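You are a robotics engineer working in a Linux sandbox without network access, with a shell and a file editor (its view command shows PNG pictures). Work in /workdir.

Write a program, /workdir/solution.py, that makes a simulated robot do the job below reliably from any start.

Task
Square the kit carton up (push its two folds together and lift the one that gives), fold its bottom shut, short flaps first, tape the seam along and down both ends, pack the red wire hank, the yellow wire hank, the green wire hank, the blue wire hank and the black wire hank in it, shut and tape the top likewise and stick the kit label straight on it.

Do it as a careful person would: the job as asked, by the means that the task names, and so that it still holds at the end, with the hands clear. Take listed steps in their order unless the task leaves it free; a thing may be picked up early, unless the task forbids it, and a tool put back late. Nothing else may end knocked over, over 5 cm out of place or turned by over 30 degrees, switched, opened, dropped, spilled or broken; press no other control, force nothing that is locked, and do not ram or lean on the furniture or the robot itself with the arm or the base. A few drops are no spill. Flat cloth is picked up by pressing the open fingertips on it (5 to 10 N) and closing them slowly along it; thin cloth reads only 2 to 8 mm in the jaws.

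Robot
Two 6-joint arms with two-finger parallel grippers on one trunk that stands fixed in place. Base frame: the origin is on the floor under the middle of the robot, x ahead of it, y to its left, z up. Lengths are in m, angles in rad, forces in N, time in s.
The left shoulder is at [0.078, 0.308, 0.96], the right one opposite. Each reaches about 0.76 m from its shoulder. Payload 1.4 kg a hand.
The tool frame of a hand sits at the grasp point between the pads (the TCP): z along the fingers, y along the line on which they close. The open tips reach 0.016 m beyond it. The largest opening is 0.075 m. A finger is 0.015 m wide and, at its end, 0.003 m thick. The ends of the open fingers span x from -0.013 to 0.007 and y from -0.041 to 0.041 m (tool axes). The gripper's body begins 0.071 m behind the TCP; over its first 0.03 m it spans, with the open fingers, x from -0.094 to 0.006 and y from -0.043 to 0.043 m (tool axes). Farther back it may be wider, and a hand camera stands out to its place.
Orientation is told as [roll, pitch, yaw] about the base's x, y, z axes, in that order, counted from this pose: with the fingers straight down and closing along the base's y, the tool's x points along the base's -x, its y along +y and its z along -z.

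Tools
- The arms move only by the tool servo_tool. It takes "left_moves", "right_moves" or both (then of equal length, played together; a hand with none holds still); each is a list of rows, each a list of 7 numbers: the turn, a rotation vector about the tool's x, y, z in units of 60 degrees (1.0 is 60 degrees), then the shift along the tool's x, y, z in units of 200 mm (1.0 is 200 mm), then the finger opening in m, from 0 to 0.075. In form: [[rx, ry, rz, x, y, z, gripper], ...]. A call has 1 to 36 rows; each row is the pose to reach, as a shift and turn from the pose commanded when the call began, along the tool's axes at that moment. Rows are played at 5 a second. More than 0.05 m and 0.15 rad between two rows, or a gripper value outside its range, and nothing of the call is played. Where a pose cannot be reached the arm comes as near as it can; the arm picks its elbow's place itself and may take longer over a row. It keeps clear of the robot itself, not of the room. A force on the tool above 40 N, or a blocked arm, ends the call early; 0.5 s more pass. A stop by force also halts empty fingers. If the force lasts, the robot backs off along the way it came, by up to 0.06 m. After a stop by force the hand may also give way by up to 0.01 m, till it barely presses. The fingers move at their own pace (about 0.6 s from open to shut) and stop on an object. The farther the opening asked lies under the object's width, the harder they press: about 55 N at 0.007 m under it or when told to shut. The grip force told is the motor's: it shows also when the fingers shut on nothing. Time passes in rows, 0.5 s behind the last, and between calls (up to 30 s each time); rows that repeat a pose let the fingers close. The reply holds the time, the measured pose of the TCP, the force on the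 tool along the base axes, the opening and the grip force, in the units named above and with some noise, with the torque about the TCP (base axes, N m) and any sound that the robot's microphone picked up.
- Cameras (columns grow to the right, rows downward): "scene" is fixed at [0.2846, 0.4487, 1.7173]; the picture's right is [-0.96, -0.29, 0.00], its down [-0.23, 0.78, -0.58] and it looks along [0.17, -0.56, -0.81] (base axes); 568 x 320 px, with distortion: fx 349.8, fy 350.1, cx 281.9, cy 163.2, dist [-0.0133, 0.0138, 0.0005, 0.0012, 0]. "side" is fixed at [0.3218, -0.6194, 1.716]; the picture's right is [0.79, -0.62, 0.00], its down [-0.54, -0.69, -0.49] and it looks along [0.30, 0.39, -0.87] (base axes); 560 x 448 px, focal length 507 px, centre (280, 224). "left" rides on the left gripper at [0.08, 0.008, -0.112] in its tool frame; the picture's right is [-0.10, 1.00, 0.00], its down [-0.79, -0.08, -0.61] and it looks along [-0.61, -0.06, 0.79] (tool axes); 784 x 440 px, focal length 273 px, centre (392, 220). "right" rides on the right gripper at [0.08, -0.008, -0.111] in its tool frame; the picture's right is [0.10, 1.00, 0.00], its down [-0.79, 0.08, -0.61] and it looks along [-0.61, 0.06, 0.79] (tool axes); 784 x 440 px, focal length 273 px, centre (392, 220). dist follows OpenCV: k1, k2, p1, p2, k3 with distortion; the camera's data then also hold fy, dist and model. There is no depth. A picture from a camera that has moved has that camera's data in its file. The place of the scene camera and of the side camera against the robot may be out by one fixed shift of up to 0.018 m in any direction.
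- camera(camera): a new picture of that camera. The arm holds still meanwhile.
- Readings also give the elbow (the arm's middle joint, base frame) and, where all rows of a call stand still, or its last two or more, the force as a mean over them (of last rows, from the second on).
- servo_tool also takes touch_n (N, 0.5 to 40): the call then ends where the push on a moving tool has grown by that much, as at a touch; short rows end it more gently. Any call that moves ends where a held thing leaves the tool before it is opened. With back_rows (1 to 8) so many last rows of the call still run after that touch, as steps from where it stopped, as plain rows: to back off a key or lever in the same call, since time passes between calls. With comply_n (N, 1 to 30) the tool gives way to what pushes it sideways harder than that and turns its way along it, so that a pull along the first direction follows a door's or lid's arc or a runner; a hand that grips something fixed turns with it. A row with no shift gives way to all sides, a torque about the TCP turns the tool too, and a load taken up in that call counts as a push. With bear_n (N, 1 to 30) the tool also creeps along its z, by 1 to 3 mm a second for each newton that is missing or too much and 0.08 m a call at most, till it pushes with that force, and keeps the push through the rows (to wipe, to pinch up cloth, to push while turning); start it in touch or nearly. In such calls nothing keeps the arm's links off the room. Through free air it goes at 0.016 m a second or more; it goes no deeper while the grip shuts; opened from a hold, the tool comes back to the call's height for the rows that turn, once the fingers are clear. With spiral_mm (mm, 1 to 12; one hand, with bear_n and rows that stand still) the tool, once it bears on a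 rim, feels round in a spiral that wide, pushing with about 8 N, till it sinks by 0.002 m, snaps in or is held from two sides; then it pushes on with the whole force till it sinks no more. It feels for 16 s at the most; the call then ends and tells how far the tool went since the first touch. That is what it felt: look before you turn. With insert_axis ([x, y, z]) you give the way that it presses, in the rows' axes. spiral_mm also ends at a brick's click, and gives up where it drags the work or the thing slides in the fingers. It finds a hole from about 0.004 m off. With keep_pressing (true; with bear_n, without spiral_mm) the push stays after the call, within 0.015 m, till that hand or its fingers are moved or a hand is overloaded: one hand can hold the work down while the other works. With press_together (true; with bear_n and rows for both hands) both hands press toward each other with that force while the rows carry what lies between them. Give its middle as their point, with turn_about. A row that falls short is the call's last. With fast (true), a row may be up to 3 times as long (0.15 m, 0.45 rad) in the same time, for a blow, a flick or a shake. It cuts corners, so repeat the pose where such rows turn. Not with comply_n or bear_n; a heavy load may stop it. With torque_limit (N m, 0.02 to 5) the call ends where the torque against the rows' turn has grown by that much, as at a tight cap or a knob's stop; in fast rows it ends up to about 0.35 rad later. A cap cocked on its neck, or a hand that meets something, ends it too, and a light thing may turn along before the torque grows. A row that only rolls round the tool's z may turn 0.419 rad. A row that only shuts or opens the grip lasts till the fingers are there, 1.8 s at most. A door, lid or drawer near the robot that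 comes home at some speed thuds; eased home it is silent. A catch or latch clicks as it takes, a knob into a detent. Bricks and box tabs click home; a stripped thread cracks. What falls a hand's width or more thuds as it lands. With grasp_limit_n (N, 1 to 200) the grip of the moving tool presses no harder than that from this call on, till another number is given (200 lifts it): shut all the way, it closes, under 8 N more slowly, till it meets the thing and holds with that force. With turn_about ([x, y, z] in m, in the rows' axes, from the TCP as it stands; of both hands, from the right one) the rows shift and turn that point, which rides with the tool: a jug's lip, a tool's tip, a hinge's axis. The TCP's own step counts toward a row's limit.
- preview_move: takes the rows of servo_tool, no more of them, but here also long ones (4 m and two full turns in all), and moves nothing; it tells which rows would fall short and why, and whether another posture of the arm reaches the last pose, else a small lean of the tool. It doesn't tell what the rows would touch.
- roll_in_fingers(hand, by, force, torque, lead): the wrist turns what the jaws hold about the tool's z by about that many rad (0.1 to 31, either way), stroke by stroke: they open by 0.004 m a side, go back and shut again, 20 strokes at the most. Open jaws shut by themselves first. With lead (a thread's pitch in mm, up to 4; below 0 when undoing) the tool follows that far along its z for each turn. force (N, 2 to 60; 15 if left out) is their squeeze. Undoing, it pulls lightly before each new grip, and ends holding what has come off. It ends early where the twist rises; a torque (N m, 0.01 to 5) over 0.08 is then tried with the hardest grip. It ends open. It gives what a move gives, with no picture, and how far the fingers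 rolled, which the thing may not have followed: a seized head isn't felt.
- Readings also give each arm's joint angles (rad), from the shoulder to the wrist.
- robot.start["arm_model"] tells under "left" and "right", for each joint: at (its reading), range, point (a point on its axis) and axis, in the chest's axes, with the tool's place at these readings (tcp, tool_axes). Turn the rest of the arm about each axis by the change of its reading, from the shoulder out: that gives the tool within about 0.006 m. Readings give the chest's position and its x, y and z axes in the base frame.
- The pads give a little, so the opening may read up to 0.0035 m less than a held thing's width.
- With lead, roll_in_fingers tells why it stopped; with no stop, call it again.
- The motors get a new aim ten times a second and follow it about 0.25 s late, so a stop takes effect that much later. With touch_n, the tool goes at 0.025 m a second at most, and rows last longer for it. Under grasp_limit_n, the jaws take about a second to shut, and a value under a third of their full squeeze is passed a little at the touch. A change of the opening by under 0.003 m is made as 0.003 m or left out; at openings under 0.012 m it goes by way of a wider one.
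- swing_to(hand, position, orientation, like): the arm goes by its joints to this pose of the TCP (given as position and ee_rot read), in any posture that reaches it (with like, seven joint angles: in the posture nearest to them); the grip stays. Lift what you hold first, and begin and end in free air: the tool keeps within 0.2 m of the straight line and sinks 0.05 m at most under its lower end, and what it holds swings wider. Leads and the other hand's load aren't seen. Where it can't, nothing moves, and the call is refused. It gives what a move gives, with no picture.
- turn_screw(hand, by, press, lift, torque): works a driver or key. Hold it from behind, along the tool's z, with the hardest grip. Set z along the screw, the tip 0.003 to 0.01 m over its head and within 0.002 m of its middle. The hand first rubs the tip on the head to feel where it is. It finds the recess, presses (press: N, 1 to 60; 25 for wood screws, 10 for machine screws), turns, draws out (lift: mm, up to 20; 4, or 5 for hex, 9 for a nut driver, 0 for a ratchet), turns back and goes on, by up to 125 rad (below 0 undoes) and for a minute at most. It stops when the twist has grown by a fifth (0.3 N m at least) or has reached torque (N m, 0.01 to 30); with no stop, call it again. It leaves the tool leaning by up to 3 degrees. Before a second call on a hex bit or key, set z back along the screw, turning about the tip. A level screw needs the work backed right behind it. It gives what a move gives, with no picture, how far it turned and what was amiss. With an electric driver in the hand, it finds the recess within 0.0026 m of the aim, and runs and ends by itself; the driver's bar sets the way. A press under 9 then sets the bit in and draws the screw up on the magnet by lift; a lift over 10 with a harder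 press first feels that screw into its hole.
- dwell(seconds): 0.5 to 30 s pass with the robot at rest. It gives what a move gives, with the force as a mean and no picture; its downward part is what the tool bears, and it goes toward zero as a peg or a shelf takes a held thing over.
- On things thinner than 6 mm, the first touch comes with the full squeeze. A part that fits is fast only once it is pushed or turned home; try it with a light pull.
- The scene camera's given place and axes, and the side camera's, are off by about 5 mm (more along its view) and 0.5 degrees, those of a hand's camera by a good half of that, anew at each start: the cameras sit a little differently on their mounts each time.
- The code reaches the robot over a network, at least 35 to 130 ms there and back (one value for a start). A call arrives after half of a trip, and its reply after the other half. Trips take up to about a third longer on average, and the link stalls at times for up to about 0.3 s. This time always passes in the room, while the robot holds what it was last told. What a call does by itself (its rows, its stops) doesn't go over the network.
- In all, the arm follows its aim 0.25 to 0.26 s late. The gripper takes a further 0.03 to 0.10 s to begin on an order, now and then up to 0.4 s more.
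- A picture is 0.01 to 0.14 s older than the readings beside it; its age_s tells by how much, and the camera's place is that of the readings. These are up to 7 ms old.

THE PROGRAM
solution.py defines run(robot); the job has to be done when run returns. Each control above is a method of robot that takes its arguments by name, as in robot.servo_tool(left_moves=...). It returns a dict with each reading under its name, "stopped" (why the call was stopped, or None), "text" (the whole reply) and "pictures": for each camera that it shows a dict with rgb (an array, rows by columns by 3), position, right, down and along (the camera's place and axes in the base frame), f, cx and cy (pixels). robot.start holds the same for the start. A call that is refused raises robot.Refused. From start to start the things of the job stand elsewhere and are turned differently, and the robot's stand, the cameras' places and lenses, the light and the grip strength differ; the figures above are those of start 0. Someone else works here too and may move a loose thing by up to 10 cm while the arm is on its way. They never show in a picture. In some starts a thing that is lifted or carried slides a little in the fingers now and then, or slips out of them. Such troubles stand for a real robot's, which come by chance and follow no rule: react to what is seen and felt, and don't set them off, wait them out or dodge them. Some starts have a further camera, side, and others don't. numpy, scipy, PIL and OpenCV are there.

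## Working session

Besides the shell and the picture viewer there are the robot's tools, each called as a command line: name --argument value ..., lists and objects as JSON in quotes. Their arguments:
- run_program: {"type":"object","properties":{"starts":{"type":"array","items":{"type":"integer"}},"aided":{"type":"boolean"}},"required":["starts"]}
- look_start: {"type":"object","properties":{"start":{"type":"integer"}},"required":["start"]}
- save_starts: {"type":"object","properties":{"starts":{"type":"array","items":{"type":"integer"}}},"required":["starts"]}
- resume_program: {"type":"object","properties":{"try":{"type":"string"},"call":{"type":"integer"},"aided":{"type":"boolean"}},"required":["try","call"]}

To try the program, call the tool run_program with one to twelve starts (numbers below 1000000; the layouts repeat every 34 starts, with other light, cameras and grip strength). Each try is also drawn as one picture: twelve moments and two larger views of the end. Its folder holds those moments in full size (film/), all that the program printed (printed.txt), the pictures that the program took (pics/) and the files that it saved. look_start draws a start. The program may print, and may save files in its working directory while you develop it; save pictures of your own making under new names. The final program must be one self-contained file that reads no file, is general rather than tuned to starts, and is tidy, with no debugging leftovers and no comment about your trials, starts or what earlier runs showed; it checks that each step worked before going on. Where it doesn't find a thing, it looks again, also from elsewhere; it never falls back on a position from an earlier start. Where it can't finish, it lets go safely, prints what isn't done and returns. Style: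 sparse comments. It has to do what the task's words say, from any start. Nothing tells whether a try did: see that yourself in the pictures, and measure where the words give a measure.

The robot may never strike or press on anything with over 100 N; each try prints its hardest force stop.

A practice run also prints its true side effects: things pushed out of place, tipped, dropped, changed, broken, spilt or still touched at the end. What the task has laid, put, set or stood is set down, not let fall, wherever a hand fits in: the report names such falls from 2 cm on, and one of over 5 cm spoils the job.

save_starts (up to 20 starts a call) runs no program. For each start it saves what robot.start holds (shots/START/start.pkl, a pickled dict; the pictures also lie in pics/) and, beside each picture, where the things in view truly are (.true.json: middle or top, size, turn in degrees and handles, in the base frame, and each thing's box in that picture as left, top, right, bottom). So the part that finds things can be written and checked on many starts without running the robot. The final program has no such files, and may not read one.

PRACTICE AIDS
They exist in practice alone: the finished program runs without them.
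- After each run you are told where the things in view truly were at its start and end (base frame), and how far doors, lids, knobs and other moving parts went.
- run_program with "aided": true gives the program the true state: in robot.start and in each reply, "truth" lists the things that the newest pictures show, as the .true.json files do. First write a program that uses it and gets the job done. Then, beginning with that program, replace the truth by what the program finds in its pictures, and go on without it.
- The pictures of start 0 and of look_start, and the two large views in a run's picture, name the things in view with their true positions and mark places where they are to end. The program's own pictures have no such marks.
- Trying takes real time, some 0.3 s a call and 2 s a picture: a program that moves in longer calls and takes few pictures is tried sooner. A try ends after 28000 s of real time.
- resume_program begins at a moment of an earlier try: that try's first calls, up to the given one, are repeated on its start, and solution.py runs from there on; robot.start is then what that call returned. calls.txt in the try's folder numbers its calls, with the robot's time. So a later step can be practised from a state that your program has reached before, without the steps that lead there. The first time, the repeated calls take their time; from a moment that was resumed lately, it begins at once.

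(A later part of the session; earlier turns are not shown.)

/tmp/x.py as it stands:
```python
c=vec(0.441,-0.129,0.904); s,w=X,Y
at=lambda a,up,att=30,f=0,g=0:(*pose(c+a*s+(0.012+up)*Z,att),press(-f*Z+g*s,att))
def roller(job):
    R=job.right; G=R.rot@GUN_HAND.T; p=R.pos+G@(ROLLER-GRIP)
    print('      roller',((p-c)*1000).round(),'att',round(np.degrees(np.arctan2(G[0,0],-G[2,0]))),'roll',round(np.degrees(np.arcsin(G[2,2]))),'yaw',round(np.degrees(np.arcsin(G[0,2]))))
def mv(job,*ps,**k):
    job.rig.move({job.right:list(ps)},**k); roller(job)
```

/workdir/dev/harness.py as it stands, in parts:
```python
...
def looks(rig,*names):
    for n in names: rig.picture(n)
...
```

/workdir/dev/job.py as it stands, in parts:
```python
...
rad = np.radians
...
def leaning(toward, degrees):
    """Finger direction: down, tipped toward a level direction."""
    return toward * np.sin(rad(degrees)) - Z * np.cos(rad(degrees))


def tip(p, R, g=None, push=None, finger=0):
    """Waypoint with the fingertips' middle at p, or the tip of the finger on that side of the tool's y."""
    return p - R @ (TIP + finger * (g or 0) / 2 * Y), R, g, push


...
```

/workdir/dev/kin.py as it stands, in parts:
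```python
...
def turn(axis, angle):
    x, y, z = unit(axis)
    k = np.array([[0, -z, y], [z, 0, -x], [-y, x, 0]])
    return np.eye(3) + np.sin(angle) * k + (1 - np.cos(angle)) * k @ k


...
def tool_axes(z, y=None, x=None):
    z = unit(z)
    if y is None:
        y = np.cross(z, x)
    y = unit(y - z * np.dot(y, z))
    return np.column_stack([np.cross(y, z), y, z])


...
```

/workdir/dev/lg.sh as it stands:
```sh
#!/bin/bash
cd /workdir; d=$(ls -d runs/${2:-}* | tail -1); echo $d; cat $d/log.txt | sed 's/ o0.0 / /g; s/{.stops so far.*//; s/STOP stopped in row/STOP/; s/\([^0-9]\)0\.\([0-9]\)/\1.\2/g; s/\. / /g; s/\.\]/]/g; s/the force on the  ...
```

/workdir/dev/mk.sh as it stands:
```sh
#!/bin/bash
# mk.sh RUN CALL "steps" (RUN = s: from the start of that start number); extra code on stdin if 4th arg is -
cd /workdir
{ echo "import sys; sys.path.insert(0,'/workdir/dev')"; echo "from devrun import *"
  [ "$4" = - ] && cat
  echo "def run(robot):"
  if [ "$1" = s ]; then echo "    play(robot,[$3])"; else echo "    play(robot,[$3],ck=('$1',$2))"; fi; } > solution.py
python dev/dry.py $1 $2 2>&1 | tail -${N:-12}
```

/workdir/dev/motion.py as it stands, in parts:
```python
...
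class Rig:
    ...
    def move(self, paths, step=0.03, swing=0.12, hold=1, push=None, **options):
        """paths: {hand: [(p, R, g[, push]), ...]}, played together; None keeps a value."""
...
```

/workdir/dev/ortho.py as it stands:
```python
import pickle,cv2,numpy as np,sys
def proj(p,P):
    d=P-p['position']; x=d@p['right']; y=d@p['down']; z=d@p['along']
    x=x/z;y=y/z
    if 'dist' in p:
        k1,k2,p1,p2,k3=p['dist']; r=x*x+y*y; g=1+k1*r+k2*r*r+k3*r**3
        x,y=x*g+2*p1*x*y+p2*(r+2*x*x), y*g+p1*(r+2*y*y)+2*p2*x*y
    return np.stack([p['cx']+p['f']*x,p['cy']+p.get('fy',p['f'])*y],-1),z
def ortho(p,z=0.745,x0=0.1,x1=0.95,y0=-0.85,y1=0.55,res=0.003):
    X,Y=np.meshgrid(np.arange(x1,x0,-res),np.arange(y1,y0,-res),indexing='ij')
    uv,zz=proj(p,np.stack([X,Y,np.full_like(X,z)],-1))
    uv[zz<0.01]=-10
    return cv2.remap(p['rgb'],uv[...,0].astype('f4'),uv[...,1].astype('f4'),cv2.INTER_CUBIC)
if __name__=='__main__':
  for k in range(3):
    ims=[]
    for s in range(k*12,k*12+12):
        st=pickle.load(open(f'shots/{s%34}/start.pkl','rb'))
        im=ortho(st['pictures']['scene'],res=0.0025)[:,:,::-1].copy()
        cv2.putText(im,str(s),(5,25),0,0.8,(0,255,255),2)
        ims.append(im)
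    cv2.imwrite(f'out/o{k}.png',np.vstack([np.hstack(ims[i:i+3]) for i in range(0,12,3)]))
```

View /workdir/out/a.png

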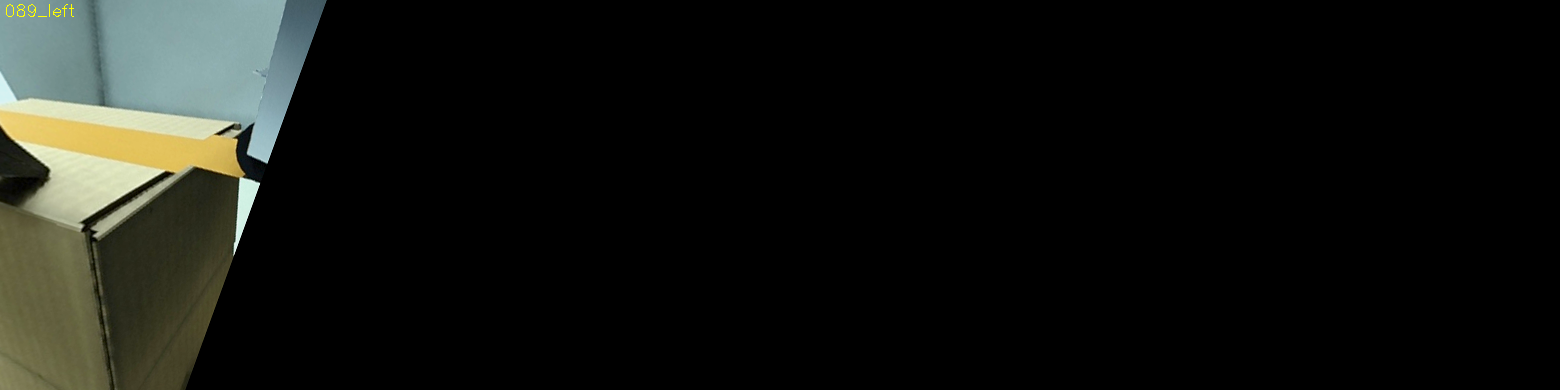

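```bash
cd /workdir; (cat /tmp/x.py; cat <<'E'
def edge(job):
    rig=job.rig
    mv(job,at(-0.1,0,50,3),at(-0.13,0,50),step=0.01)
    mv(job,at(-0.128,-0.03,50),step=0.01); looks(rig,'left')
    mv(job,at(-0.125,-0.06,50),step=0.01); looks(rig,'left')
def wallp(job):
    rig=job.rig
    mv(job,at(-0.112,-0.06,50),step=0.005); looks(rig,'left')
    mv(job,at(-0.112,-0.06,50,0,5),hold=4); looks(rig,'left')
def cut(job):
    rig,L,R=job.rig,job.left,job.right
    for att in(42,34,25,15):
        mv(job,at(-0.112,-0.06,att,0,4),swing=0.05)
    looks(rig,'left')
    mv(job,at(-0.14,-0.06,20),step=0.01); looks(rig,'left')
    mv(job,at(-0.14,0.03,30),step=0.01)
    looks(rig,'left','right')
E
) | dev/mk.sh 051 87 "edge,wallp,cut" -
```

```text
dry run ok
```

resume_program --try "runs/051_start20" --call 87 --aided true

```text
start 20: the program ran to its end; ended at 170 s after 19 calls; force stops 0; side effects: kit carton front bottom is still touched; tape gun is still touched; picture: runs/052_start20/film.png
truly, at the start (base frame, m): kit carton middle [0.497, -0.132, 0.742], turned -83.0 degrees; wire hank middle [0.654, -0.028, 0.753], turned -131.0 degrees; kit carton inside top [0.458, -0.137, 0.813], turned -83.0 degrees; wire hank middle [0.385, 0.316, 0.753], turned -86.0 degrees; wire hank middle [0.45, 0.219, 0.753], turned 1.0 degrees; wire hank middle [0.305, -0.012, 0.753], turned -104.0 degrees; wire hank middle [0.444, 0.095, 0.753], turned 32.0 degrees; kit label middle [0.598, 0.134, 0.815], turned -96.0 degrees; kit carton left bottom flap middle [0.416, -0.112, 0.748], turned to 0.0 degrees (shut 90.0, open 0.0); kit carton front bottom flap middle [0.416, -0.142, 0.742], turned to 0.0 degrees (shut 90.0, open 0.0); kit carton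 back bottom flap middle [0.434, -0.281, 0.751], turned to 0.0 degrees (shut 90.0, open 0.0); kit carton left wall middle [0.493, -0.102, 0.748], turned to 2.0 degrees (shut 90.0, open 0.0); kit carton right bottom flap middle [0.442, -0.31, 0.744], turned to -0.0 degrees (shut 90.0, open 0.0); kit carton back wall middle [0.515, -0.27, 0.751], turned to 178.0 degrees (shut 90.0, open 0.0); kit carton right wall middle [0.518, -0.3, 0.744], turned to 2.0 degrees (shut 90.0, open 0.0); kit carton left top flap middle [0.57, -0.092, 0.748], turned to 0.0 degrees (shut 90.0, open 0.0)
truly, at the end (base frame, m): kit carton middle [0.439, -0.055, 0.856], turned 180.0 degrees; wire hank middle [0.654, -0.028, 0.753], turned -131.0 degrees; kit carton inside top [0.438, -0.127, 0.896], turned 180.0 degrees; wire hank middle [0.385, 0.316, 0.753], turned -86.0 degrees; wire hank middle [0.45, 0.219, 0.753], turned 1.0 degrees; wire hank middle [0.305, -0.012, 0.753], turned -104.0 degrees; wire hank middle [0.444, 0.095, 0.753], turned 32.0 degrees; kit label middle [0.598, 0.134, 0.815], turned -96.0 degrees; kit carton right bottom flap middle [0.376, -0.124, 0.898], turned to 90.0 degrees (shut 90.0, open 0.0); kit carton front bottom flap middle [0.439, -0.09, 0.902], turned to 90.3 degrees (shut 90.0, open 0.0); red tape gun middle [0.277, -0.134, 1.09], turned 1.0 degrees; kit carton right wall middle [0.34, -0.126, 0.856], turned to 92.6 degrees (shut 90.0, open 0.0); kit carton back bottom flap middle [0.445, -0.163, 0.902], turned to 90.2 degrees (shut 90.0, open 0.0); kit carton left bottom flap middle [0.508, -0.129, 0.898], turned to 90.0 degrees (shut 90.0, open 0.0); kit carton front top flap middle [0.439, -0.055, 0.775], turned to -0.2 degrees (shut 90.0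, open 0.0); kit carton right top flap middle [0.34, -0.126, 0.779], turned to -0.0 degrees (shut 90.0, open 0.0)
truly, parts that move: kit carton left bottom flap turns from 90 (shut) to 0 (open) degrees: 0 at the start, 0 to 90 on the way, 90 at the end; kit carton front bottom flap turns from 90 (shut) to 0 (open) degrees: 0 at the start, 0 to 90.3 on the way, 90.3 at the end; kit carton back bottom flap turns from 90 (shut) to 0 (open) degrees: 0 at the start, 0 to 90.4 on the way, 90.2 at the end; kit carton left wall turns from 90 (shut) to 0 (open) degrees: 2 at the start, 2 to 2 on the way, 2 at the end; kit carton right bottom flap turns from 90 (shut) to 0 (open) degrees: -0 at the start, -0 to 90.2 on the way, 90 at the end; kit carton back wall turns from 90 (shut) to 0 (open) degrees: 178 at the start, 87.4 to 178 on the way, 87.4 at the end; kit carton right wall turns from 90 (shut) to 0 (open) degrees: 2 at the start, 2 to 92.6 on the way, 92.6 at the end; kit carton left top flap turns from 90 (shut) to 0 (open) degrees: 0 at the start, 0 to 0 on the way, 0 at the end
```

```bash
cd /workdir; dev/lg.sh | grep -v "^      C"; python dev/crop.py 052 .335 -.13 .885 .1 4
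```

```text
runs/052_start20
== <function edge at 0x7fb850243c40>
#88 t151.8  R[.182 -.127 1.074][1.09 .51 -.83] F[4 -3 -0] o.0217 e[1 1 2][0 0 0] {'heard': 'rip'}
      roller [-128    1   15] att 50 roll 0 yaw 0
#89 t153.4  R[.184 -.127 1.047][1.1 .51 -.82] F[2 0 2] o.0217 e[1 1 5][0 -1 0]
      roller [-124    1  -11] att 51 roll 0 yaw 0
#90 cam left (1.5s)
#91 t155.2  R[.187 -.126 1.018][1.1 .5 -.81] F[1 3 3] o.0217 e[1 1 6][0 -1 1]
      roller [-121    4  -39] att 51 roll 0 yaw 1
#92 cam left (1.2s)
CHECKPOINT 92
== <function wallp at 0x7fb850243ce0>
#93 t156.8  R[.197 -.125 1.015][1.08 .52 -.82] F[-6 4 -5] o.0217 e[-2 2 3][0 0 0]
      roller [-113    3  -45] att 50 roll 0 yaw 0
#94 cam left (1.2s)
#95 t158.8  R[.199 -.126 1.016][1.09 .5 -.82] F[-8 1 -4] o.0217 e[0 1 4][0 -1 0]
      roller [-109    2  -41] att 51 roll 0 yaw 0
#96 cam left (1.5s)
CHECKPOINT 96
== <function cut at 0x7fb850243d80>
#97 t160.3  R[.221 -.126 1.029][.97 .59 -.87] F[-8 6 -13] o.0217 e[-1 2 0][0 -1 1] {'heard': 'snap'}
      roller [-109    2  -45] att 43 roll 0 yaw 1
#98 t161.8  R[.244 -.125 1.043][.83 .69 -.96] F[-11 4 -10] o.0217 e[-3 2 1][0 -1 1]
      roller [-112    4  -46] att 35 roll 0 yaw 1
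#99 t163.4  R[.272 -.124 1.057][.65 .79 -1.07] F[-12 6 -9] o.0217 e[-5 3 5][1 0 1]
      roller [-116    9  -43] att 25 roll -1 yaw 1
#100 t165.0  R[.305 -.122 1.07 ][.42 .88 -1.23] F[-14 5 -6] o.0217 e[-7 5 11][3 0 1]
      roller [-120   16  -37] att 15 roll -3 yaw 1
#101 cam left (1.3s)
#102 t167.0  R[.271 -.126 1.06 ][.55 .8 -1.16] F[6 -4 0] o.0217 e[4 1 4][0 -1 0]
      roller [-131    2  -43] att 21 roll 0 yaw 0
#103 cam left (1.1s)
#104 t169.8  R[.234 -.126 1.137][.74 .73 -1.03] F[2 -1 -10] o.0217 e[2 1 0][0 0 0]
      roller [-138    1   42] att 30 roll 0 yaw 0
#105 cam left (1.5s)
#106 cam right (1.4s)
CHECKPOINT 106
```

View /workdir/out/a.png

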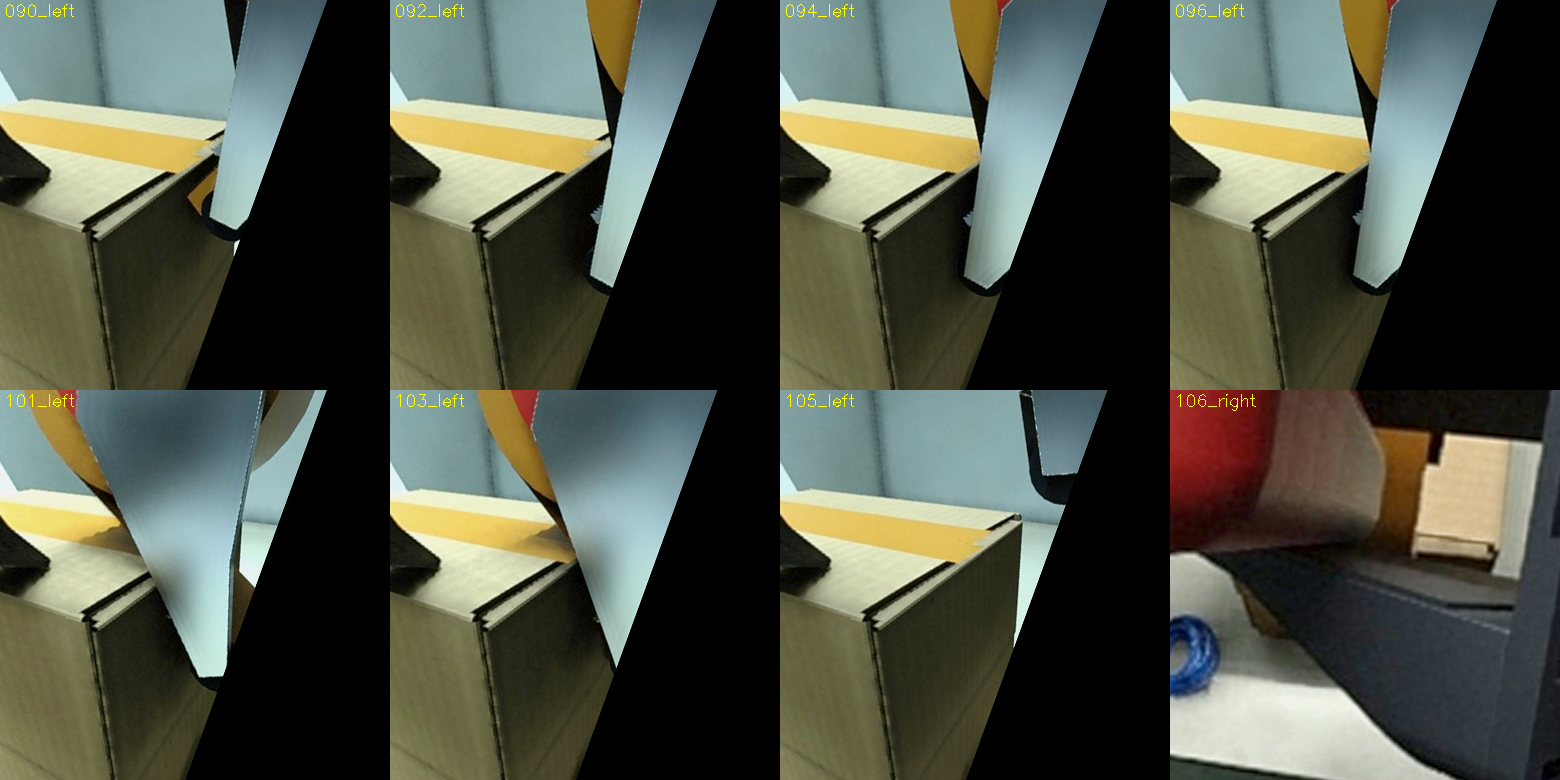

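```bash
cd /workdir; python - <<'E'
import cv2,numpy as np
out=[]
for n in('096','103','105'):
    a=cv2.imread(f'runs/052_start20/c{n}_left.jpg')[::-1,::-1]
    a=(np.clip(a/110.,0,1)**0.8*255).astype('u1'); out.append(cv2.resize(a[140:440,420:784],None,fx=1.4,fy=1.4,interpolation=cv2.INTER_CUBIC))
cv2.imwrite('out/a.png',np.hstack(out))
E
```

```text
(no output)
```

View /workdir/out/a.png

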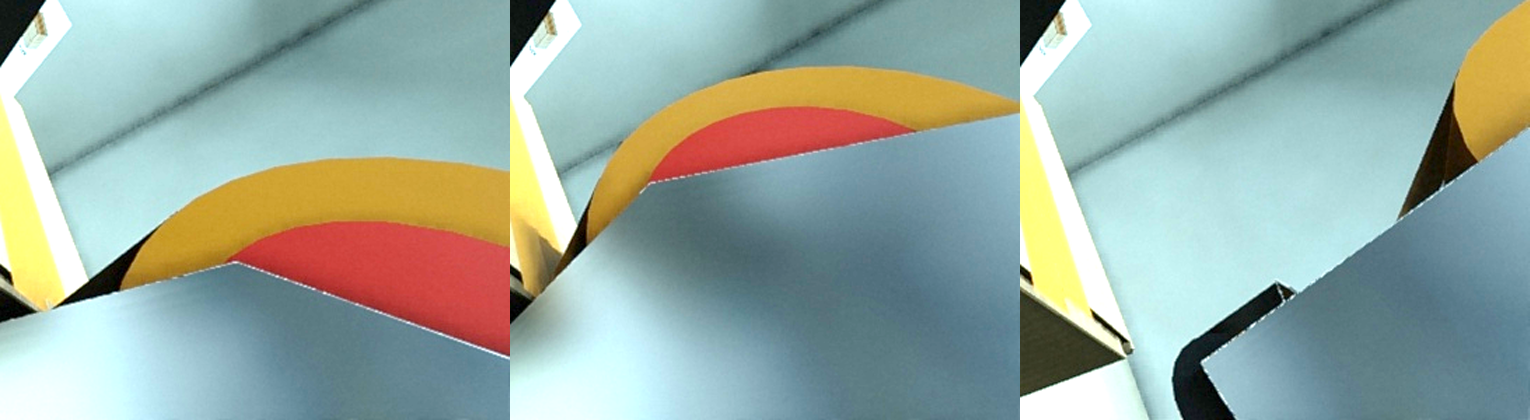

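View /workdir/runs/052_start20/film.png

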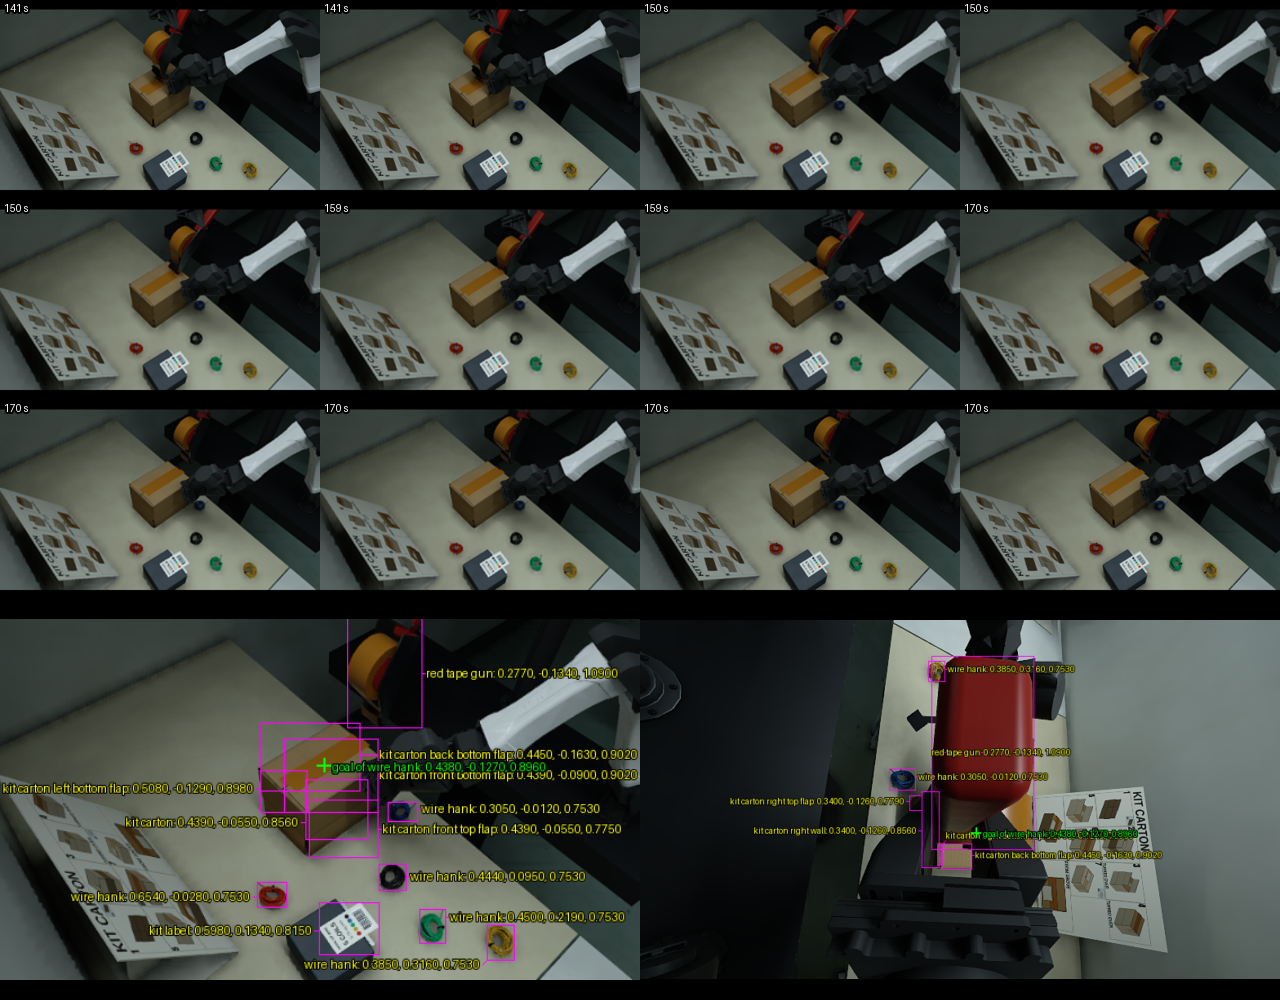

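```bash
cd /workdir; python dev/crop.py 052 .338 -.125 .88 .06 3 92 103 105; python - <<'E'
import cv2,numpy as np
a=cv2.imread('/workdir/out/a.png'); cv2.imwrite('/workdir/out/a.png',(np.clip(a/90.,0,1)*255).astype('u1'))
E
```

```text
(no output)
```

View /workdir/out/a.png

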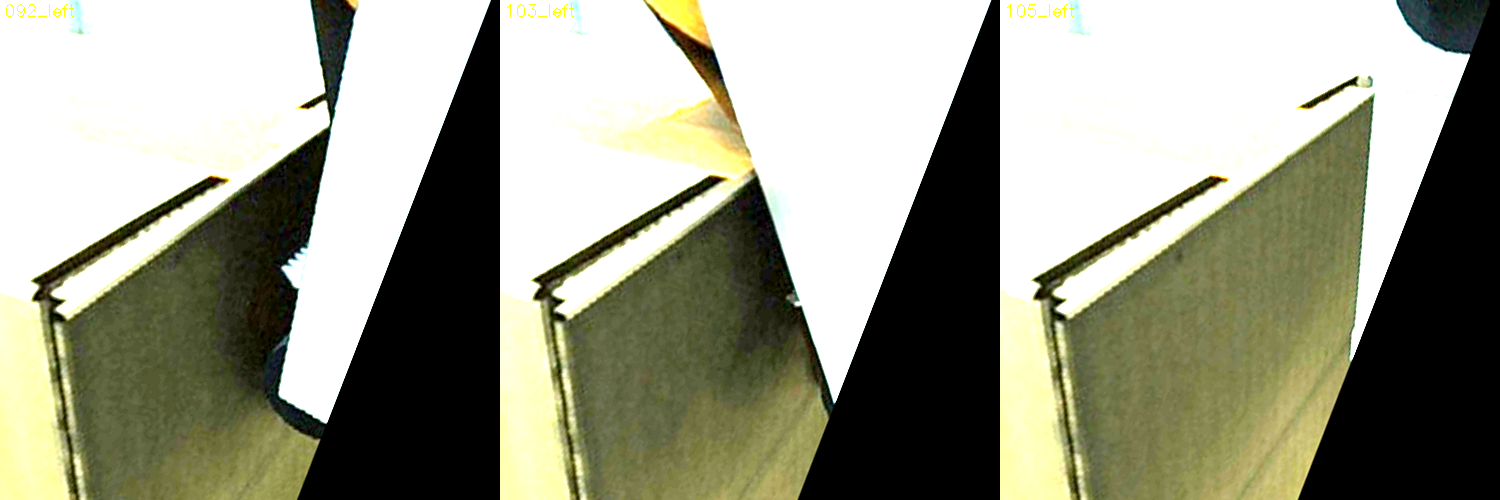

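```bash
cd /workdir; (cat /tmp/x.py; cat <<'E'
def far(job):
    rig=job.rig; A=12
    mv(job,at(0.128,0.02,25),at(0.128,-0.06,A),step=0.015); looks(rig,'scene')
    mv(job,at(0.112,-0.06,A),step=0.005)
    mv(job,at(0.112,-0.06,A,0,-6),hold=4); looks(rig,'scene')
def up(job):
    rig=job.rig; A=12
    mv(job,at(0.112,-0.025,A,0,-6),step=0.005); looks(rig,'scene')
    mv(job,at(0.112,-0.018,A,0,0),at(0.115,0.012,20),step=0.005); looks(rig,'scene')
    mv(job,at(0.09,0.012,25),at(0.085,0,25),at(0.085,0,25,7),step=0.005); looks(rig,'scene')
    mv(job,at(0.03,0,30,8),step=0.01); looks(rig,'scene')
E
) | dev/mk.sh 048 75 "far,up" -
```

```text
0 line 9 gap 0.122 {'r': 0.05}
1 line 9 gap 0.109 {'r': 0.08}
3 line 9 gap 0.114 {'r': -0.03}
4 line 9 gap 0.128 {'r': -0.12}
dry run ok
```

resume_program --try "runs/048_start20" --call 75 --aided true

```text
start 20: the program ran to its end; ended at 152 s after 13 calls; force stops 0; side effects: kit carton back bottom is still touched; tape gun is still touched; picture: runs/053_start20/film.png
truly, at the start (base frame, m): kit carton middle [0.497, -0.132, 0.742], turned -83.0 degrees; wire hank middle [0.654, -0.028, 0.753], turned -131.0 degrees; kit carton inside top [0.458, -0.137, 0.813], turned -83.0 degrees; wire hank middle [0.385, 0.316, 0.753], turned -86.0 degrees; wire hank middle [0.45, 0.219, 0.753], turned 1.0 degrees; wire hank middle [0.305, -0.012, 0.753], turned -104.0 degrees; wire hank middle [0.444, 0.095, 0.753], turned 32.0 degrees; kit label middle [0.598, 0.134, 0.815], turned -96.0 degrees; kit carton left bottom flap middle [0.416, -0.112, 0.748], turned to 0.0 degrees (shut 90.0, open 0.0); kit carton front bottom flap middle [0.416, -0.142, 0.742], turned to 0.0 degrees (shut 90.0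, open 0.0); kit carton back bottom flap middle [0.434, -0.281, 0.751], turned to 0.0 degrees (shut 90.0, open 0.0); kit carton left wall middle [0.493, -0.102, 0.748], turned to 2.0 degrees (shut 90.0, open 0.0); kit carton right bottom flap middle [0.442, -0.31, 0.744], turned to -0.0 degrees (shut 90.0, open 0.0); kit carton back wall middle [0.515, -0.27, 0.751], turned to 178.0 degrees (shut 90.0, open 0.0); kit carton right wall middle [0.518, -0.3, 0.744], turned to 2.0 degrees (shut 90.0, open 0.0); kit carton left top flap middle [0.57, -0.092, 0.748], turned to 0.0 degrees (shut 90.0, open 0.0)
truly, at the end (base frame, m): kit carton middle [0.436, -0.061, 0.856], turned 179.0 degrees; wire hank middle [0.654, -0.028, 0.753], turned -131.0 degrees; kit carton inside top [0.434, -0.133, 0.896], turned 179.0 degrees; wire hank middle [0.385, 0.316, 0.753], turned -86.0 degrees; wire hank middle [0.45, 0.219, 0.753], turned 1.0 degrees; wire hank middle [0.305, -0.012, 0.753], turned -104.0 degrees; wire hank middle [0.444, 0.095, 0.753], turned 32.0 degrees; kit label middle [0.598, 0.134, 0.815], turned -96.0 degrees; kit carton right bottom flap middle [0.371, -0.13, 0.898], turned to 90.1 degrees (shut 90.0, open 0.0); kit carton front bottom flap middle [0.435, -0.097, 0.902], turned to 90.2 degrees (shut 90.0, open 0.0); kit carton back bottom flap middle [0.44, -0.169, 0.902], turned to 90.4 degrees (shut 90.0, open 0.0); kit carton right wall middle [0.336, -0.131, 0.856], turned to 92.6 degrees (shut 90.0, open 0.0); red tape gun middle [0.451, -0.138, 1.063], turned 0.0 degrees; kit carton back wall middle [0.44, -0.205, 0.856], turned to 87.4 degrees (shut 90.0, open 0.0); kit carton left bottom flap middle [0.504, -0.136, 0.898], turned to 90.0 degrees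 (shut 90.0, open 0.0); kit carton right top flap middle [0.336, -0.131, 0.779], turned to -0.0 degrees (shut 90.0, open 0.0)
truly, parts that move: kit carton left bottom flap turns from 90 (shut) to 0 (open) degrees: 0 at the start, 0 to 90 on the way, 90 at the end; kit carton front bottom flap turns from 90 (shut) to 0 (open) degrees: 0 at the start, 0 to 90.2 on the way, 90.2 at the end; kit carton back bottom flap turns from 90 (shut) to 0 (open) degrees: 0 at the start, 0 to 90.4 on the way, 90.4 at the end; kit carton left wall turns from 90 (shut) to 0 (open) degrees: 2 at the start, 2 to 2 on the way, 2 at the end; kit carton right bottom flap turns from 90 (shut) to 0 (open) degrees: -0 at the start, -0 to 90.1 on the way, 90.1 at the end; kit carton back wall turns from 90 (shut) to 0 (open) degrees: 178 at the start, 87.4 to 178 on the way, 87.4 at the end; kit carton right wall turns from 90 (shut) to 0 (open) degrees: 2 at the start, 2 to 92.6 on the way, 92.6 at the end; kit carton left top flap turns from 90 (shut) to 0 (open) degrees: 0 at the start, 0 to 0 on the way, 0 at the end
```

```bash
cd /workdir; dev/lg.sh | grep -v "^      C"; python dev/crop.py 053 .54 -.13 .89 .1 3
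```

```text
runs/053_start20
== <function far at 0x7f8b59f4fce0>
#76 t136.1  R[.563 -.125 1.057][.32 .85 -1.32] F[-18 3 -10] o.0217 e[0 2 -3][0 0 0]
      roller [128   4 -51] att 12 roll 0 yaw 0
#77 cam scene (1.4s)
#78 t137.8  R[.549 -.124 1.062][.37 .85 -1.28] F[22 -2 2] o.0217 e[2 3 3][1 -2 1]
      roller [120   6 -45] att 14 roll -1 yaw 1
#79 t139.9  R[.546 -.122 1.062][.34 .86 -1.3 ] F[22 -1 -1] o.0217 e[-1 5 2][1 -1 1]
      roller [113   8 -45] att 13 roll -1 yaw 1
#80 cam scene (1.4s)
CHECKPOINT 80
== <function up at 0x7f8b59f4fd80>
#81 t142.2  R[.547 -.122 1.094][.33 .88 -1.32] F[18 -0 -0] o.0217 e[0 5 0][2 1 0] {'heard': 'rip'}
      roller [112  12 -13] att 12 roll -2 yaw 0
#82 cam scene (1.4s)
#83 t145.4  R[.521 -.125 1.131][.53 .8 -1.18] F[18 -3 4] o.0217 e[0 2 3][0 0 0]
      roller [116   3  27] att 20 roll 0 yaw 0
#84 cam scene (1.2s)
#85 t149.2  R[.476 -.128 1.113][.63 .75 -1.12] F[10 -3 7] o.0217 e[1 -1 0][-1 0 -1] {'heard': 'rip'}
      roller [88 -4 13] att 25 roll 1 yaw -1
#86 cam scene (1.4s)
#87 t151.8  R[.406 -.129 1.106][.74 .71 -1.04] F[7 -3 7] o.0217 e[3 -2 -1][-1 -1 -1] {'heard': 'rip'}
      roller [36 -5 12] att 31 roll 1 yaw -1
#88 cam scene (1.1s)
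CHECKPOINT 88
```

View /workdir/out/a.png

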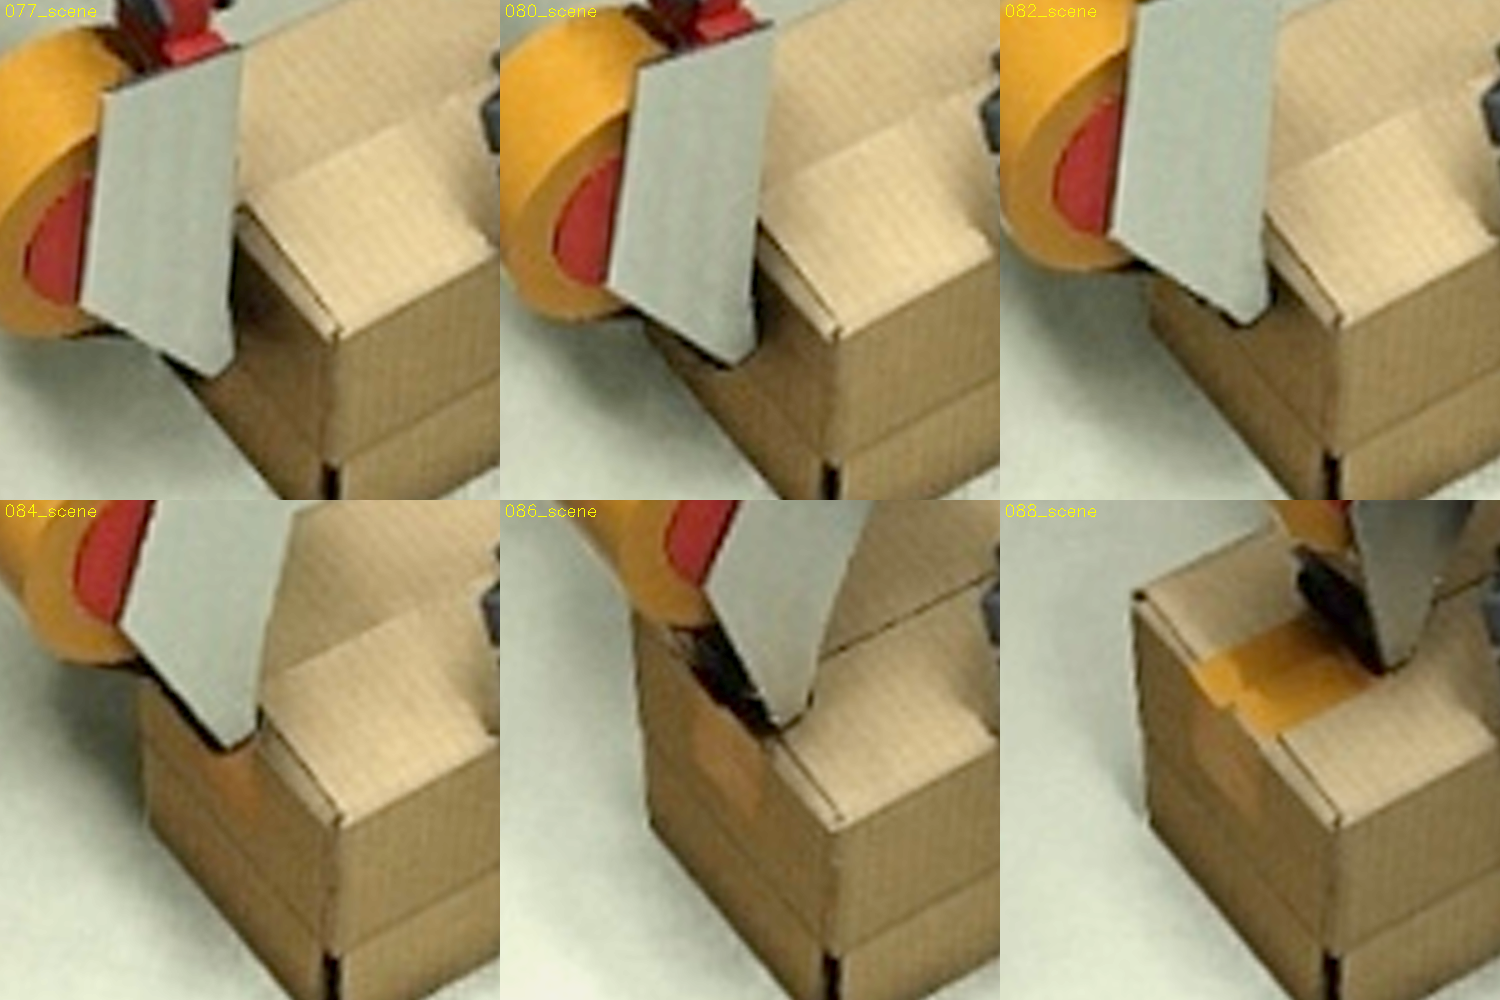

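```bash
cd /workdir; sed -i 's/c=vec(0.441,-0.129,0.904)/c=vec(0.437,-0.133,0.904)/' /tmp/x.py; (cat /tmp/x.py; cat <<'E'
def exp(job):
    rig,L,R=job.rig,job.left,job.right; job.on=c,w
    rig.move({L:[job.bar(-0.055,-0.01,0.012),job.bar(-0.07,0.052,0.015),job.bar(-0.07,0.052,0,14)]},step=0.02)
    mv(job,at(-0.085,0,48,8),step=0.015)
def edge(job):
    rig=job.rig
    mv(job,at(-0.1,0,50,3),at(-0.122,-0.004,50),at(-0.122,-0.028,50),step=0.006)
    mv(job,at(-0.112,-0.028,50,0,1),at(-0.112,-0.03,50,-1,5),step=0.006); looks(rig,'left')
    mv(job,at(-0.112,-0.085,50,0,5),step=0.006); looks(rig,'left')
def cut(job):
    rig,L,R=job.rig,job.left,job.right
    mv(job,at(-0.112,-0.085,38,0,4),swing=0.05)
    mv(job,at(-0.135,-0.08,38),at(-0.135,0.03,30),step=0.02)
    looks(rig,'left')
E
) | dev/mk.sh 053 88 "exp,edge,cut" -
```

```text
dry run ok
```

resume_program --try "runs/053_start20" --call 88 --aided true

```text
start 20: the program ran to its end; ended at 171 s after 10 calls; force stops 0; side effects: kit carton front bottom is still touched; tape gun is still touched; picture: runs/054_start20/film.png
truly, at the start (base frame, m): kit carton middle [0.497, -0.132, 0.742], turned -83.0 degrees; wire hank middle [0.654, -0.028, 0.753], turned -131.0 degrees; kit carton inside top [0.458, -0.137, 0.813], turned -83.0 degrees; wire hank middle [0.385, 0.316, 0.753], turned -86.0 degrees; wire hank middle [0.45, 0.219, 0.753], turned 1.0 degrees; wire hank middle [0.305, -0.012, 0.753], turned -104.0 degrees; wire hank middle [0.444, 0.095, 0.753], turned 32.0 degrees; kit label middle [0.598, 0.134, 0.815], turned -96.0 degrees; kit carton left bottom flap middle [0.416, -0.112, 0.748], turned to 0.0 degrees (shut 90.0, open 0.0); kit carton front bottom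 flap middle [0.416, -0.142, 0.742], turned to 0.0 degrees (shut 90.0, open 0.0); kit carton back bottom flap middle [0.434, -0.281, 0.751], turned to 0.0 degrees (shut 90.0, open 0.0); kit carton left wall middle [0.493, -0.102, 0.748], turned to 2.0 degrees (shut 90.0, open 0.0); kit carton right bottom flap middle [0.442, -0.31, 0.744], turned to -0.0 degrees (shut 90.0, open 0.0); kit carton back wall middle [0.515, -0.27, 0.751], turned to 178.0 degrees (shut 90.0, open 0.0); kit carton right wall middle [0.518, -0.3, 0.744], turned to 2.0 degrees (shut 90.0, open 0.0); kit carton left top flap middle [0.57, -0.092, 0.748], turned to 0.0 degrees (shut 90.0, open 0.0)
truly, at the end (base frame, m): kit carton middle [0.439, -0.055, 0.856], turned -179.0 degrees; wire hank middle [0.654, -0.028, 0.753], turned -131.0 degrees; kit carton inside top [0.441, -0.126, 0.896], turned -179.0 degrees; wire hank middle [0.385, 0.316, 0.753], turned -86.0 degrees; wire hank middle [0.45, 0.219, 0.753], turned 1.0 degrees; wire hank middle [0.305, -0.012, 0.753], turned -104.0 degrees; wire hank middle [0.444, 0.095, 0.753], turned 32.0 degrees; kit label middle [0.598, 0.134, 0.815], turned -96.0 degrees; kit carton right bottom flap middle [0.378, -0.126, 0.898], turned to 90.0 degrees (shut 90.0, open 0.0); kit carton front bottom flap middle [0.44, -0.09, 0.902], turned to 90.3 degrees (shut 90.0, open 0.0); red tape gun middle [0.274, -0.136, 1.092], turned 2.0 degrees; kit carton right wall middle [0.342, -0.128, 0.856], turned to 92.6 degrees (shut 90.0, open 0.0); kit carton back bottom flap middle [0.448, -0.162, 0.902], turned to 90.2 degrees (shut 90.0, open 0.0); kit carton right top flap middle [0.342, -0.128, 0.779], turned to -0.0 degrees (shut 90.0, open 0.0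); kit carton left bottom flap middle [0.51, -0.127, 0.898], turned to 90.0 degrees (shut 90.0, open 0.0); kit carton front top flap middle [0.44, -0.055, 0.775], turned to 1.0 degrees (shut 90.0, open 0.0)
truly, parts that move: kit carton left bottom flap turns from 90 (shut) to 0 (open) degrees: 0 at the start, 0 to 90 on the way, 90 at the end; kit carton front bottom flap turns from 90 (shut) to 0 (open) degrees: 0 at the start, 0 to 90.3 on the way, 90.3 at the end; kit carton back bottom flap turns from 90 (shut) to 0 (open) degrees: 0 at the start, 0 to 90.4 on the way, 90.2 at the end; kit carton left wall turns from 90 (shut) to 0 (open) degrees: 2 at the start, 2 to 2 on the way, 2 at the end; kit carton right bottom flap turns from 90 (shut) to 0 (open) degrees: -0 at the start, -0 to 90.1 on the way, 90 at the end; kit carton back wall turns from 90 (shut) to 0 (open) degrees: 178 at the start, 87.4 to 178 on the way, 87.4 at the end; kit carton right wall turns from 90 (shut) to 0 (open) degrees: 2 at the start, 2 to 92.6 on the way, 92.6 at the end; kit carton left top flap turns from 90 (shut) to 0 (open) degrees: 0 at the start, 0 to 0 on the way, 0 at the end
```

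```bash
cd /workdir; dev/lg.sh | grep -v "^      C"; python dev/crop.py 054 .335 -.13 .87 .08 3; python - <<'E'
import cv2,numpy as np
a=cv2.imread('/workdir/out/a.png'); cv2.imwrite('/workdir/out/a.png',(np.clip(a/140.,0,1)*255).astype('u1'))
E
```

```text
runs/054_start20
== <function exp at 0x7f41c96c7d80>
#89 t154.9  L[.359 -.07 .917][-1 -.16 .22] F[-2 2 20] e[-1 -1 5][-1 0 -1]
#90 t158.2  R[.23 -.132 1.074][1.04 .53 -.86] F[5 -4 6] o.0217 e[2 -1 -2][-1 0 -1] {'heard': 'rip, rip'}
      roller [-83  -5  10] att 48 roll 1 yaw -1
CHECKPOINT 90
== <function edge at 0x7f41c96c7e20>
#91 t161.4  R[.186 -.131 1.048][1.09 .5 -.83] F[3 -3 2] o.0217 e[2 1 4][0 -1 0] {'heard': 'rip'}
      roller [-118    0  -10] att 51 roll 0 yaw 0
#92 t163.1  R[.193 -.13 1.05 ][1.11 .5 -.8 ] F[-8 2 0] o.0217 e[-2 1 8][0 -2 1] {'heard': 'rip'}
      roller [-109    3   -6] att 52 roll 0 yaw 1
#93 cam left (1.6s)
#94 t166.1  R[.194 -.129 .997][1.12 .5 -.79] F[-2 -2 3] o.0217 e[-1 2 10][1 -2 1] {'heard': 'rip'}
      roller [-107    6  -59] att 52 roll -1 yaw 1
#95 cam left (1.1s)
CHECKPOINT 95
== <function cut at 0x7f41c96c7ec0>
#96 t168.1  R[.229 -.127 1.021][.95 .63 -.86] F[-10 6 -9] o.0217 e[-2 4 10][1 -3 2] {'heard': 'snap'}
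      roller [-104   13  -57] att 41 roll -1 yaw 2
#97 t170.7  R[.232 -.13 1.138][.76 .72 -1.01] F[-3 5 -11] o.0217 e[-1 1 1][0 -1 1]
      roller [-133    3   44] att 31 roll 0 yaw 1
#98 cam left (1.8s)
CHECKPOINT 98
```

View /workdir/out/a.png

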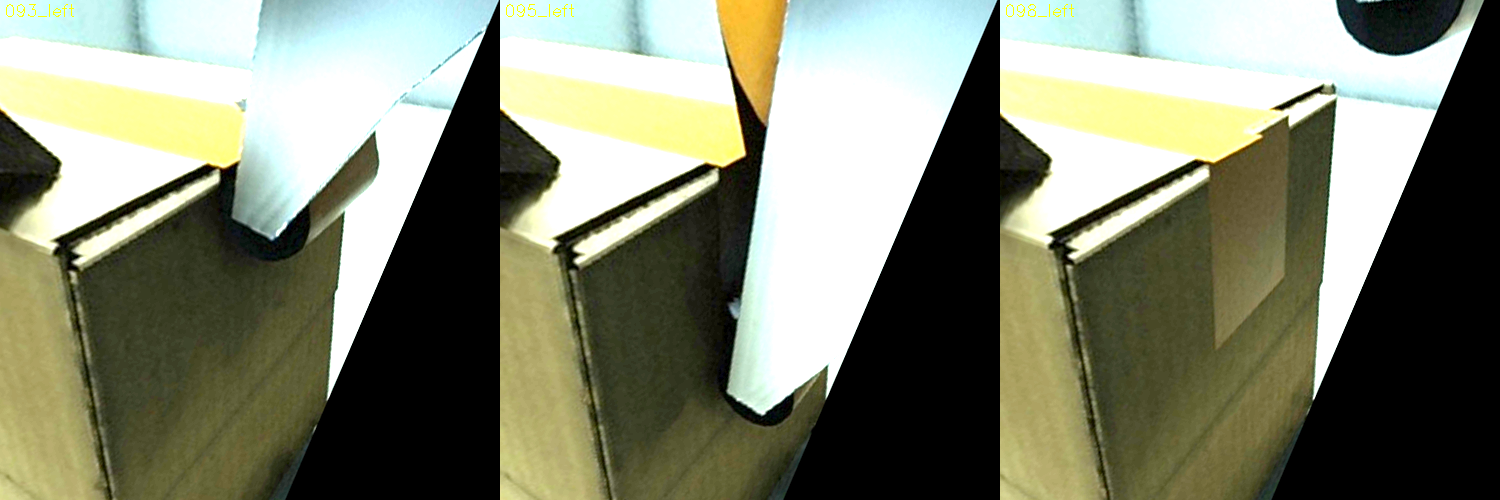

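```bash
cd /workdir; cat > /tmp/r.py <<'E'
import sys; sys.path.insert(0,'/workdir/dev')
from geo import *
from job import leaning,tip
def left(c,phi,b,cam,sense):
    B=turn(Y,sense*rad(phi))
    z=-Y*np.cos(rad(b))-B@Z*np.sin(rad(b))
    return tip(c+0.072*Y,tool_axes(z,x=cam*(B@Z)),0.06)
for cam in(1,-1):
  for sense in(1,-1):
    print('camera','up' if cam>0 else 'down','at start; sense',sense)
    for x,y in((0.40,-0.13),(0.45,-0.13),(0.45,-0.08),(0.45,-0.18),(0.5,-0.13)):
        o=[]
        for phi in range(0,181,20):
            h=np.interp(phi,(0,40,140,180),(0.11,0.17,0.17,0.06)); b=33*np.cos(rad(phi))
            p=left(vec(x,y,TABLE+h),phi,b,cam,sense); o.append(ik('left',*p[:2])[1])
        print('  ',x,y,np.round(o,2))
for x,y in((0.40,-0.13),(0.45,-0.13),(0.45,-0.18),(0.5,-0.13)):
  for lean,f in((50,0.3),(60,0.4),(70,0.5)):
    R=tool_axes(leaning(Y,lean)+f*X,x=-X)
    print(x,y,lean,[round(ik('right',*tip(vec(x,y-0.072,TABLE+h),R,0)[:2])[1],2) for h in(0.06,0.11,0.17)])
E
python /tmp/r.py
```

```text
camera up at start; sense 1
   0.4 -0.13 [-0.29 -0.42 -0.7  -0.62  0.1   0.05  0.37  0.73  0.9   0.76]
   0.45 -0.13 [-0.22 -0.33 -0.57 -0.76  0.25  0.18  0.48  0.89  0.86  0.73]
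   0.45 -0.08 [-0.07 -0.13 -0.25 -0.87  0.19  0.12  0.46  0.79  0.78  0.67]
   0.45 -0.18 [-0.34 -0.5  -0.82 -0.52  0.28  0.25  0.53  0.98  0.94  0.78]
   0.5 -0.13 [-0.16 -0.26 -0.46 -0.91  0.26  0.31  0.6   0.83  0.81  0.66]
camera up at start; sense -1
   0.4 -0.13 [-0.29 -0.17 -0.03  0.14  0.21  0.29  0.2   0.34  0.56  0.76]
   0.45 -0.13 [-0.22 -0.12  0.01  0.16  0.35  0.25  0.17  0.32  0.53  0.73]
   0.45 -0.08 [-0.07 -0.    0.09  0.21  0.31  0.15  0.12  0.3   0.5   0.67]
   0.45 -0.18 [-0.34 -0.21 -0.05  0.13  0.34  0.34  0.24  0.26  0.45  0.78]
   0.5 -0.13 [-0.16 -0.07  0.04  0.18  0.35  0.22  0.14 -0.09  0.19  0.66]
camera down at start; sense 1
   0.4 -0.13 [ 0.76  0.56  0.34  0.2   0.29  0.21  0.14 -0.03 -0.17 -0.29]
   0.45 -0.13 [ 0.73  0.53  0.32  0.17  0.25  0.35  0.16  0.01 -0.12 -0.22]
   0.45 -0.08 [ 0.67  0.5   0.3   0.12  0.15  0.31  0.21  0.09 -0.   -0.07]
   0.45 -0.18 [ 0.78  0.41  0.26  0.24  0.34  0.34  0.13 -0.05 -0.21 -0.34]
   0.5 -0.13 [ 0.6   0.15 -0.09  0.14  0.22  0.35  0.18  0.04 -0.07 -0.16]
camera down at start; sense -1
   0.4 -0.13 [ 0.76  0.92  0.73  0.37  0.05  0.1  -0.62 -0.7  -0.42 -0.29]
   0.45 -0.13 [ 0.73  0.86  0.89  0.48  0.18  0.25 -0.76 -0.57 -0.33 -0.22]
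   0.45 -0.08 [ 0.67  0.78  0.79  0.46  0.12  0.19 -0.87 -0.25 -0.13 -0.07]
   0.45 -0.18 [ 0.78  0.94  0.98  0.53  0.25  0.28 -0.52 -0.82 -0.5  -0.34]
   0.5 -0.13 [ 0.6   0.81  0.83  0.6   0.31  0.26 -0.91 -0.46 -0.26 -0.16]
0.4 -0.13 50 [np.float64(0.66), np.float64(0.66), np.float64(0.66)]
0.4 -0.13 60 [np.float64(0.5), np.float64(0.5), np.float64(0.5)]
0.4 -0.13 70 [np.float64(0.36), np.float64(0.36), np.float64(0.36)]
0.45 -0.13 50 [np.float64(0.67), np.float64(0.67), np.float64(0.67)]
0.45 -0.13 60 [np.float64(0.51), np.float64(0.51), np.float64(0.51)]
0.45 -0.13 70 [np.float64(0.38), np.float64(0.38), np.float64(0.38)]
0.45 -0.18 50 [np.float64(0.64), np.float64(0.64), np.float64(0.64)]
0.45 -0.18 60 [np.float64(0.46), np.float64(0.46), np.float64(0.46)]
0.45 -0.18 70 [np.float64(0.31), np.float64(0.31), np.float64(0.31)]
0.5 -0.13 50 [np.float64(0.67), np.float64(0.67), np.float64(0.67)]
0.5 -0.13 60 [np.float64(0.52), np.float64(0.52), np.float64(0.52)]
0.5 -0.13 70 [np.float64(0.4), np.float64(0.4), np.float64(0.4)]
```

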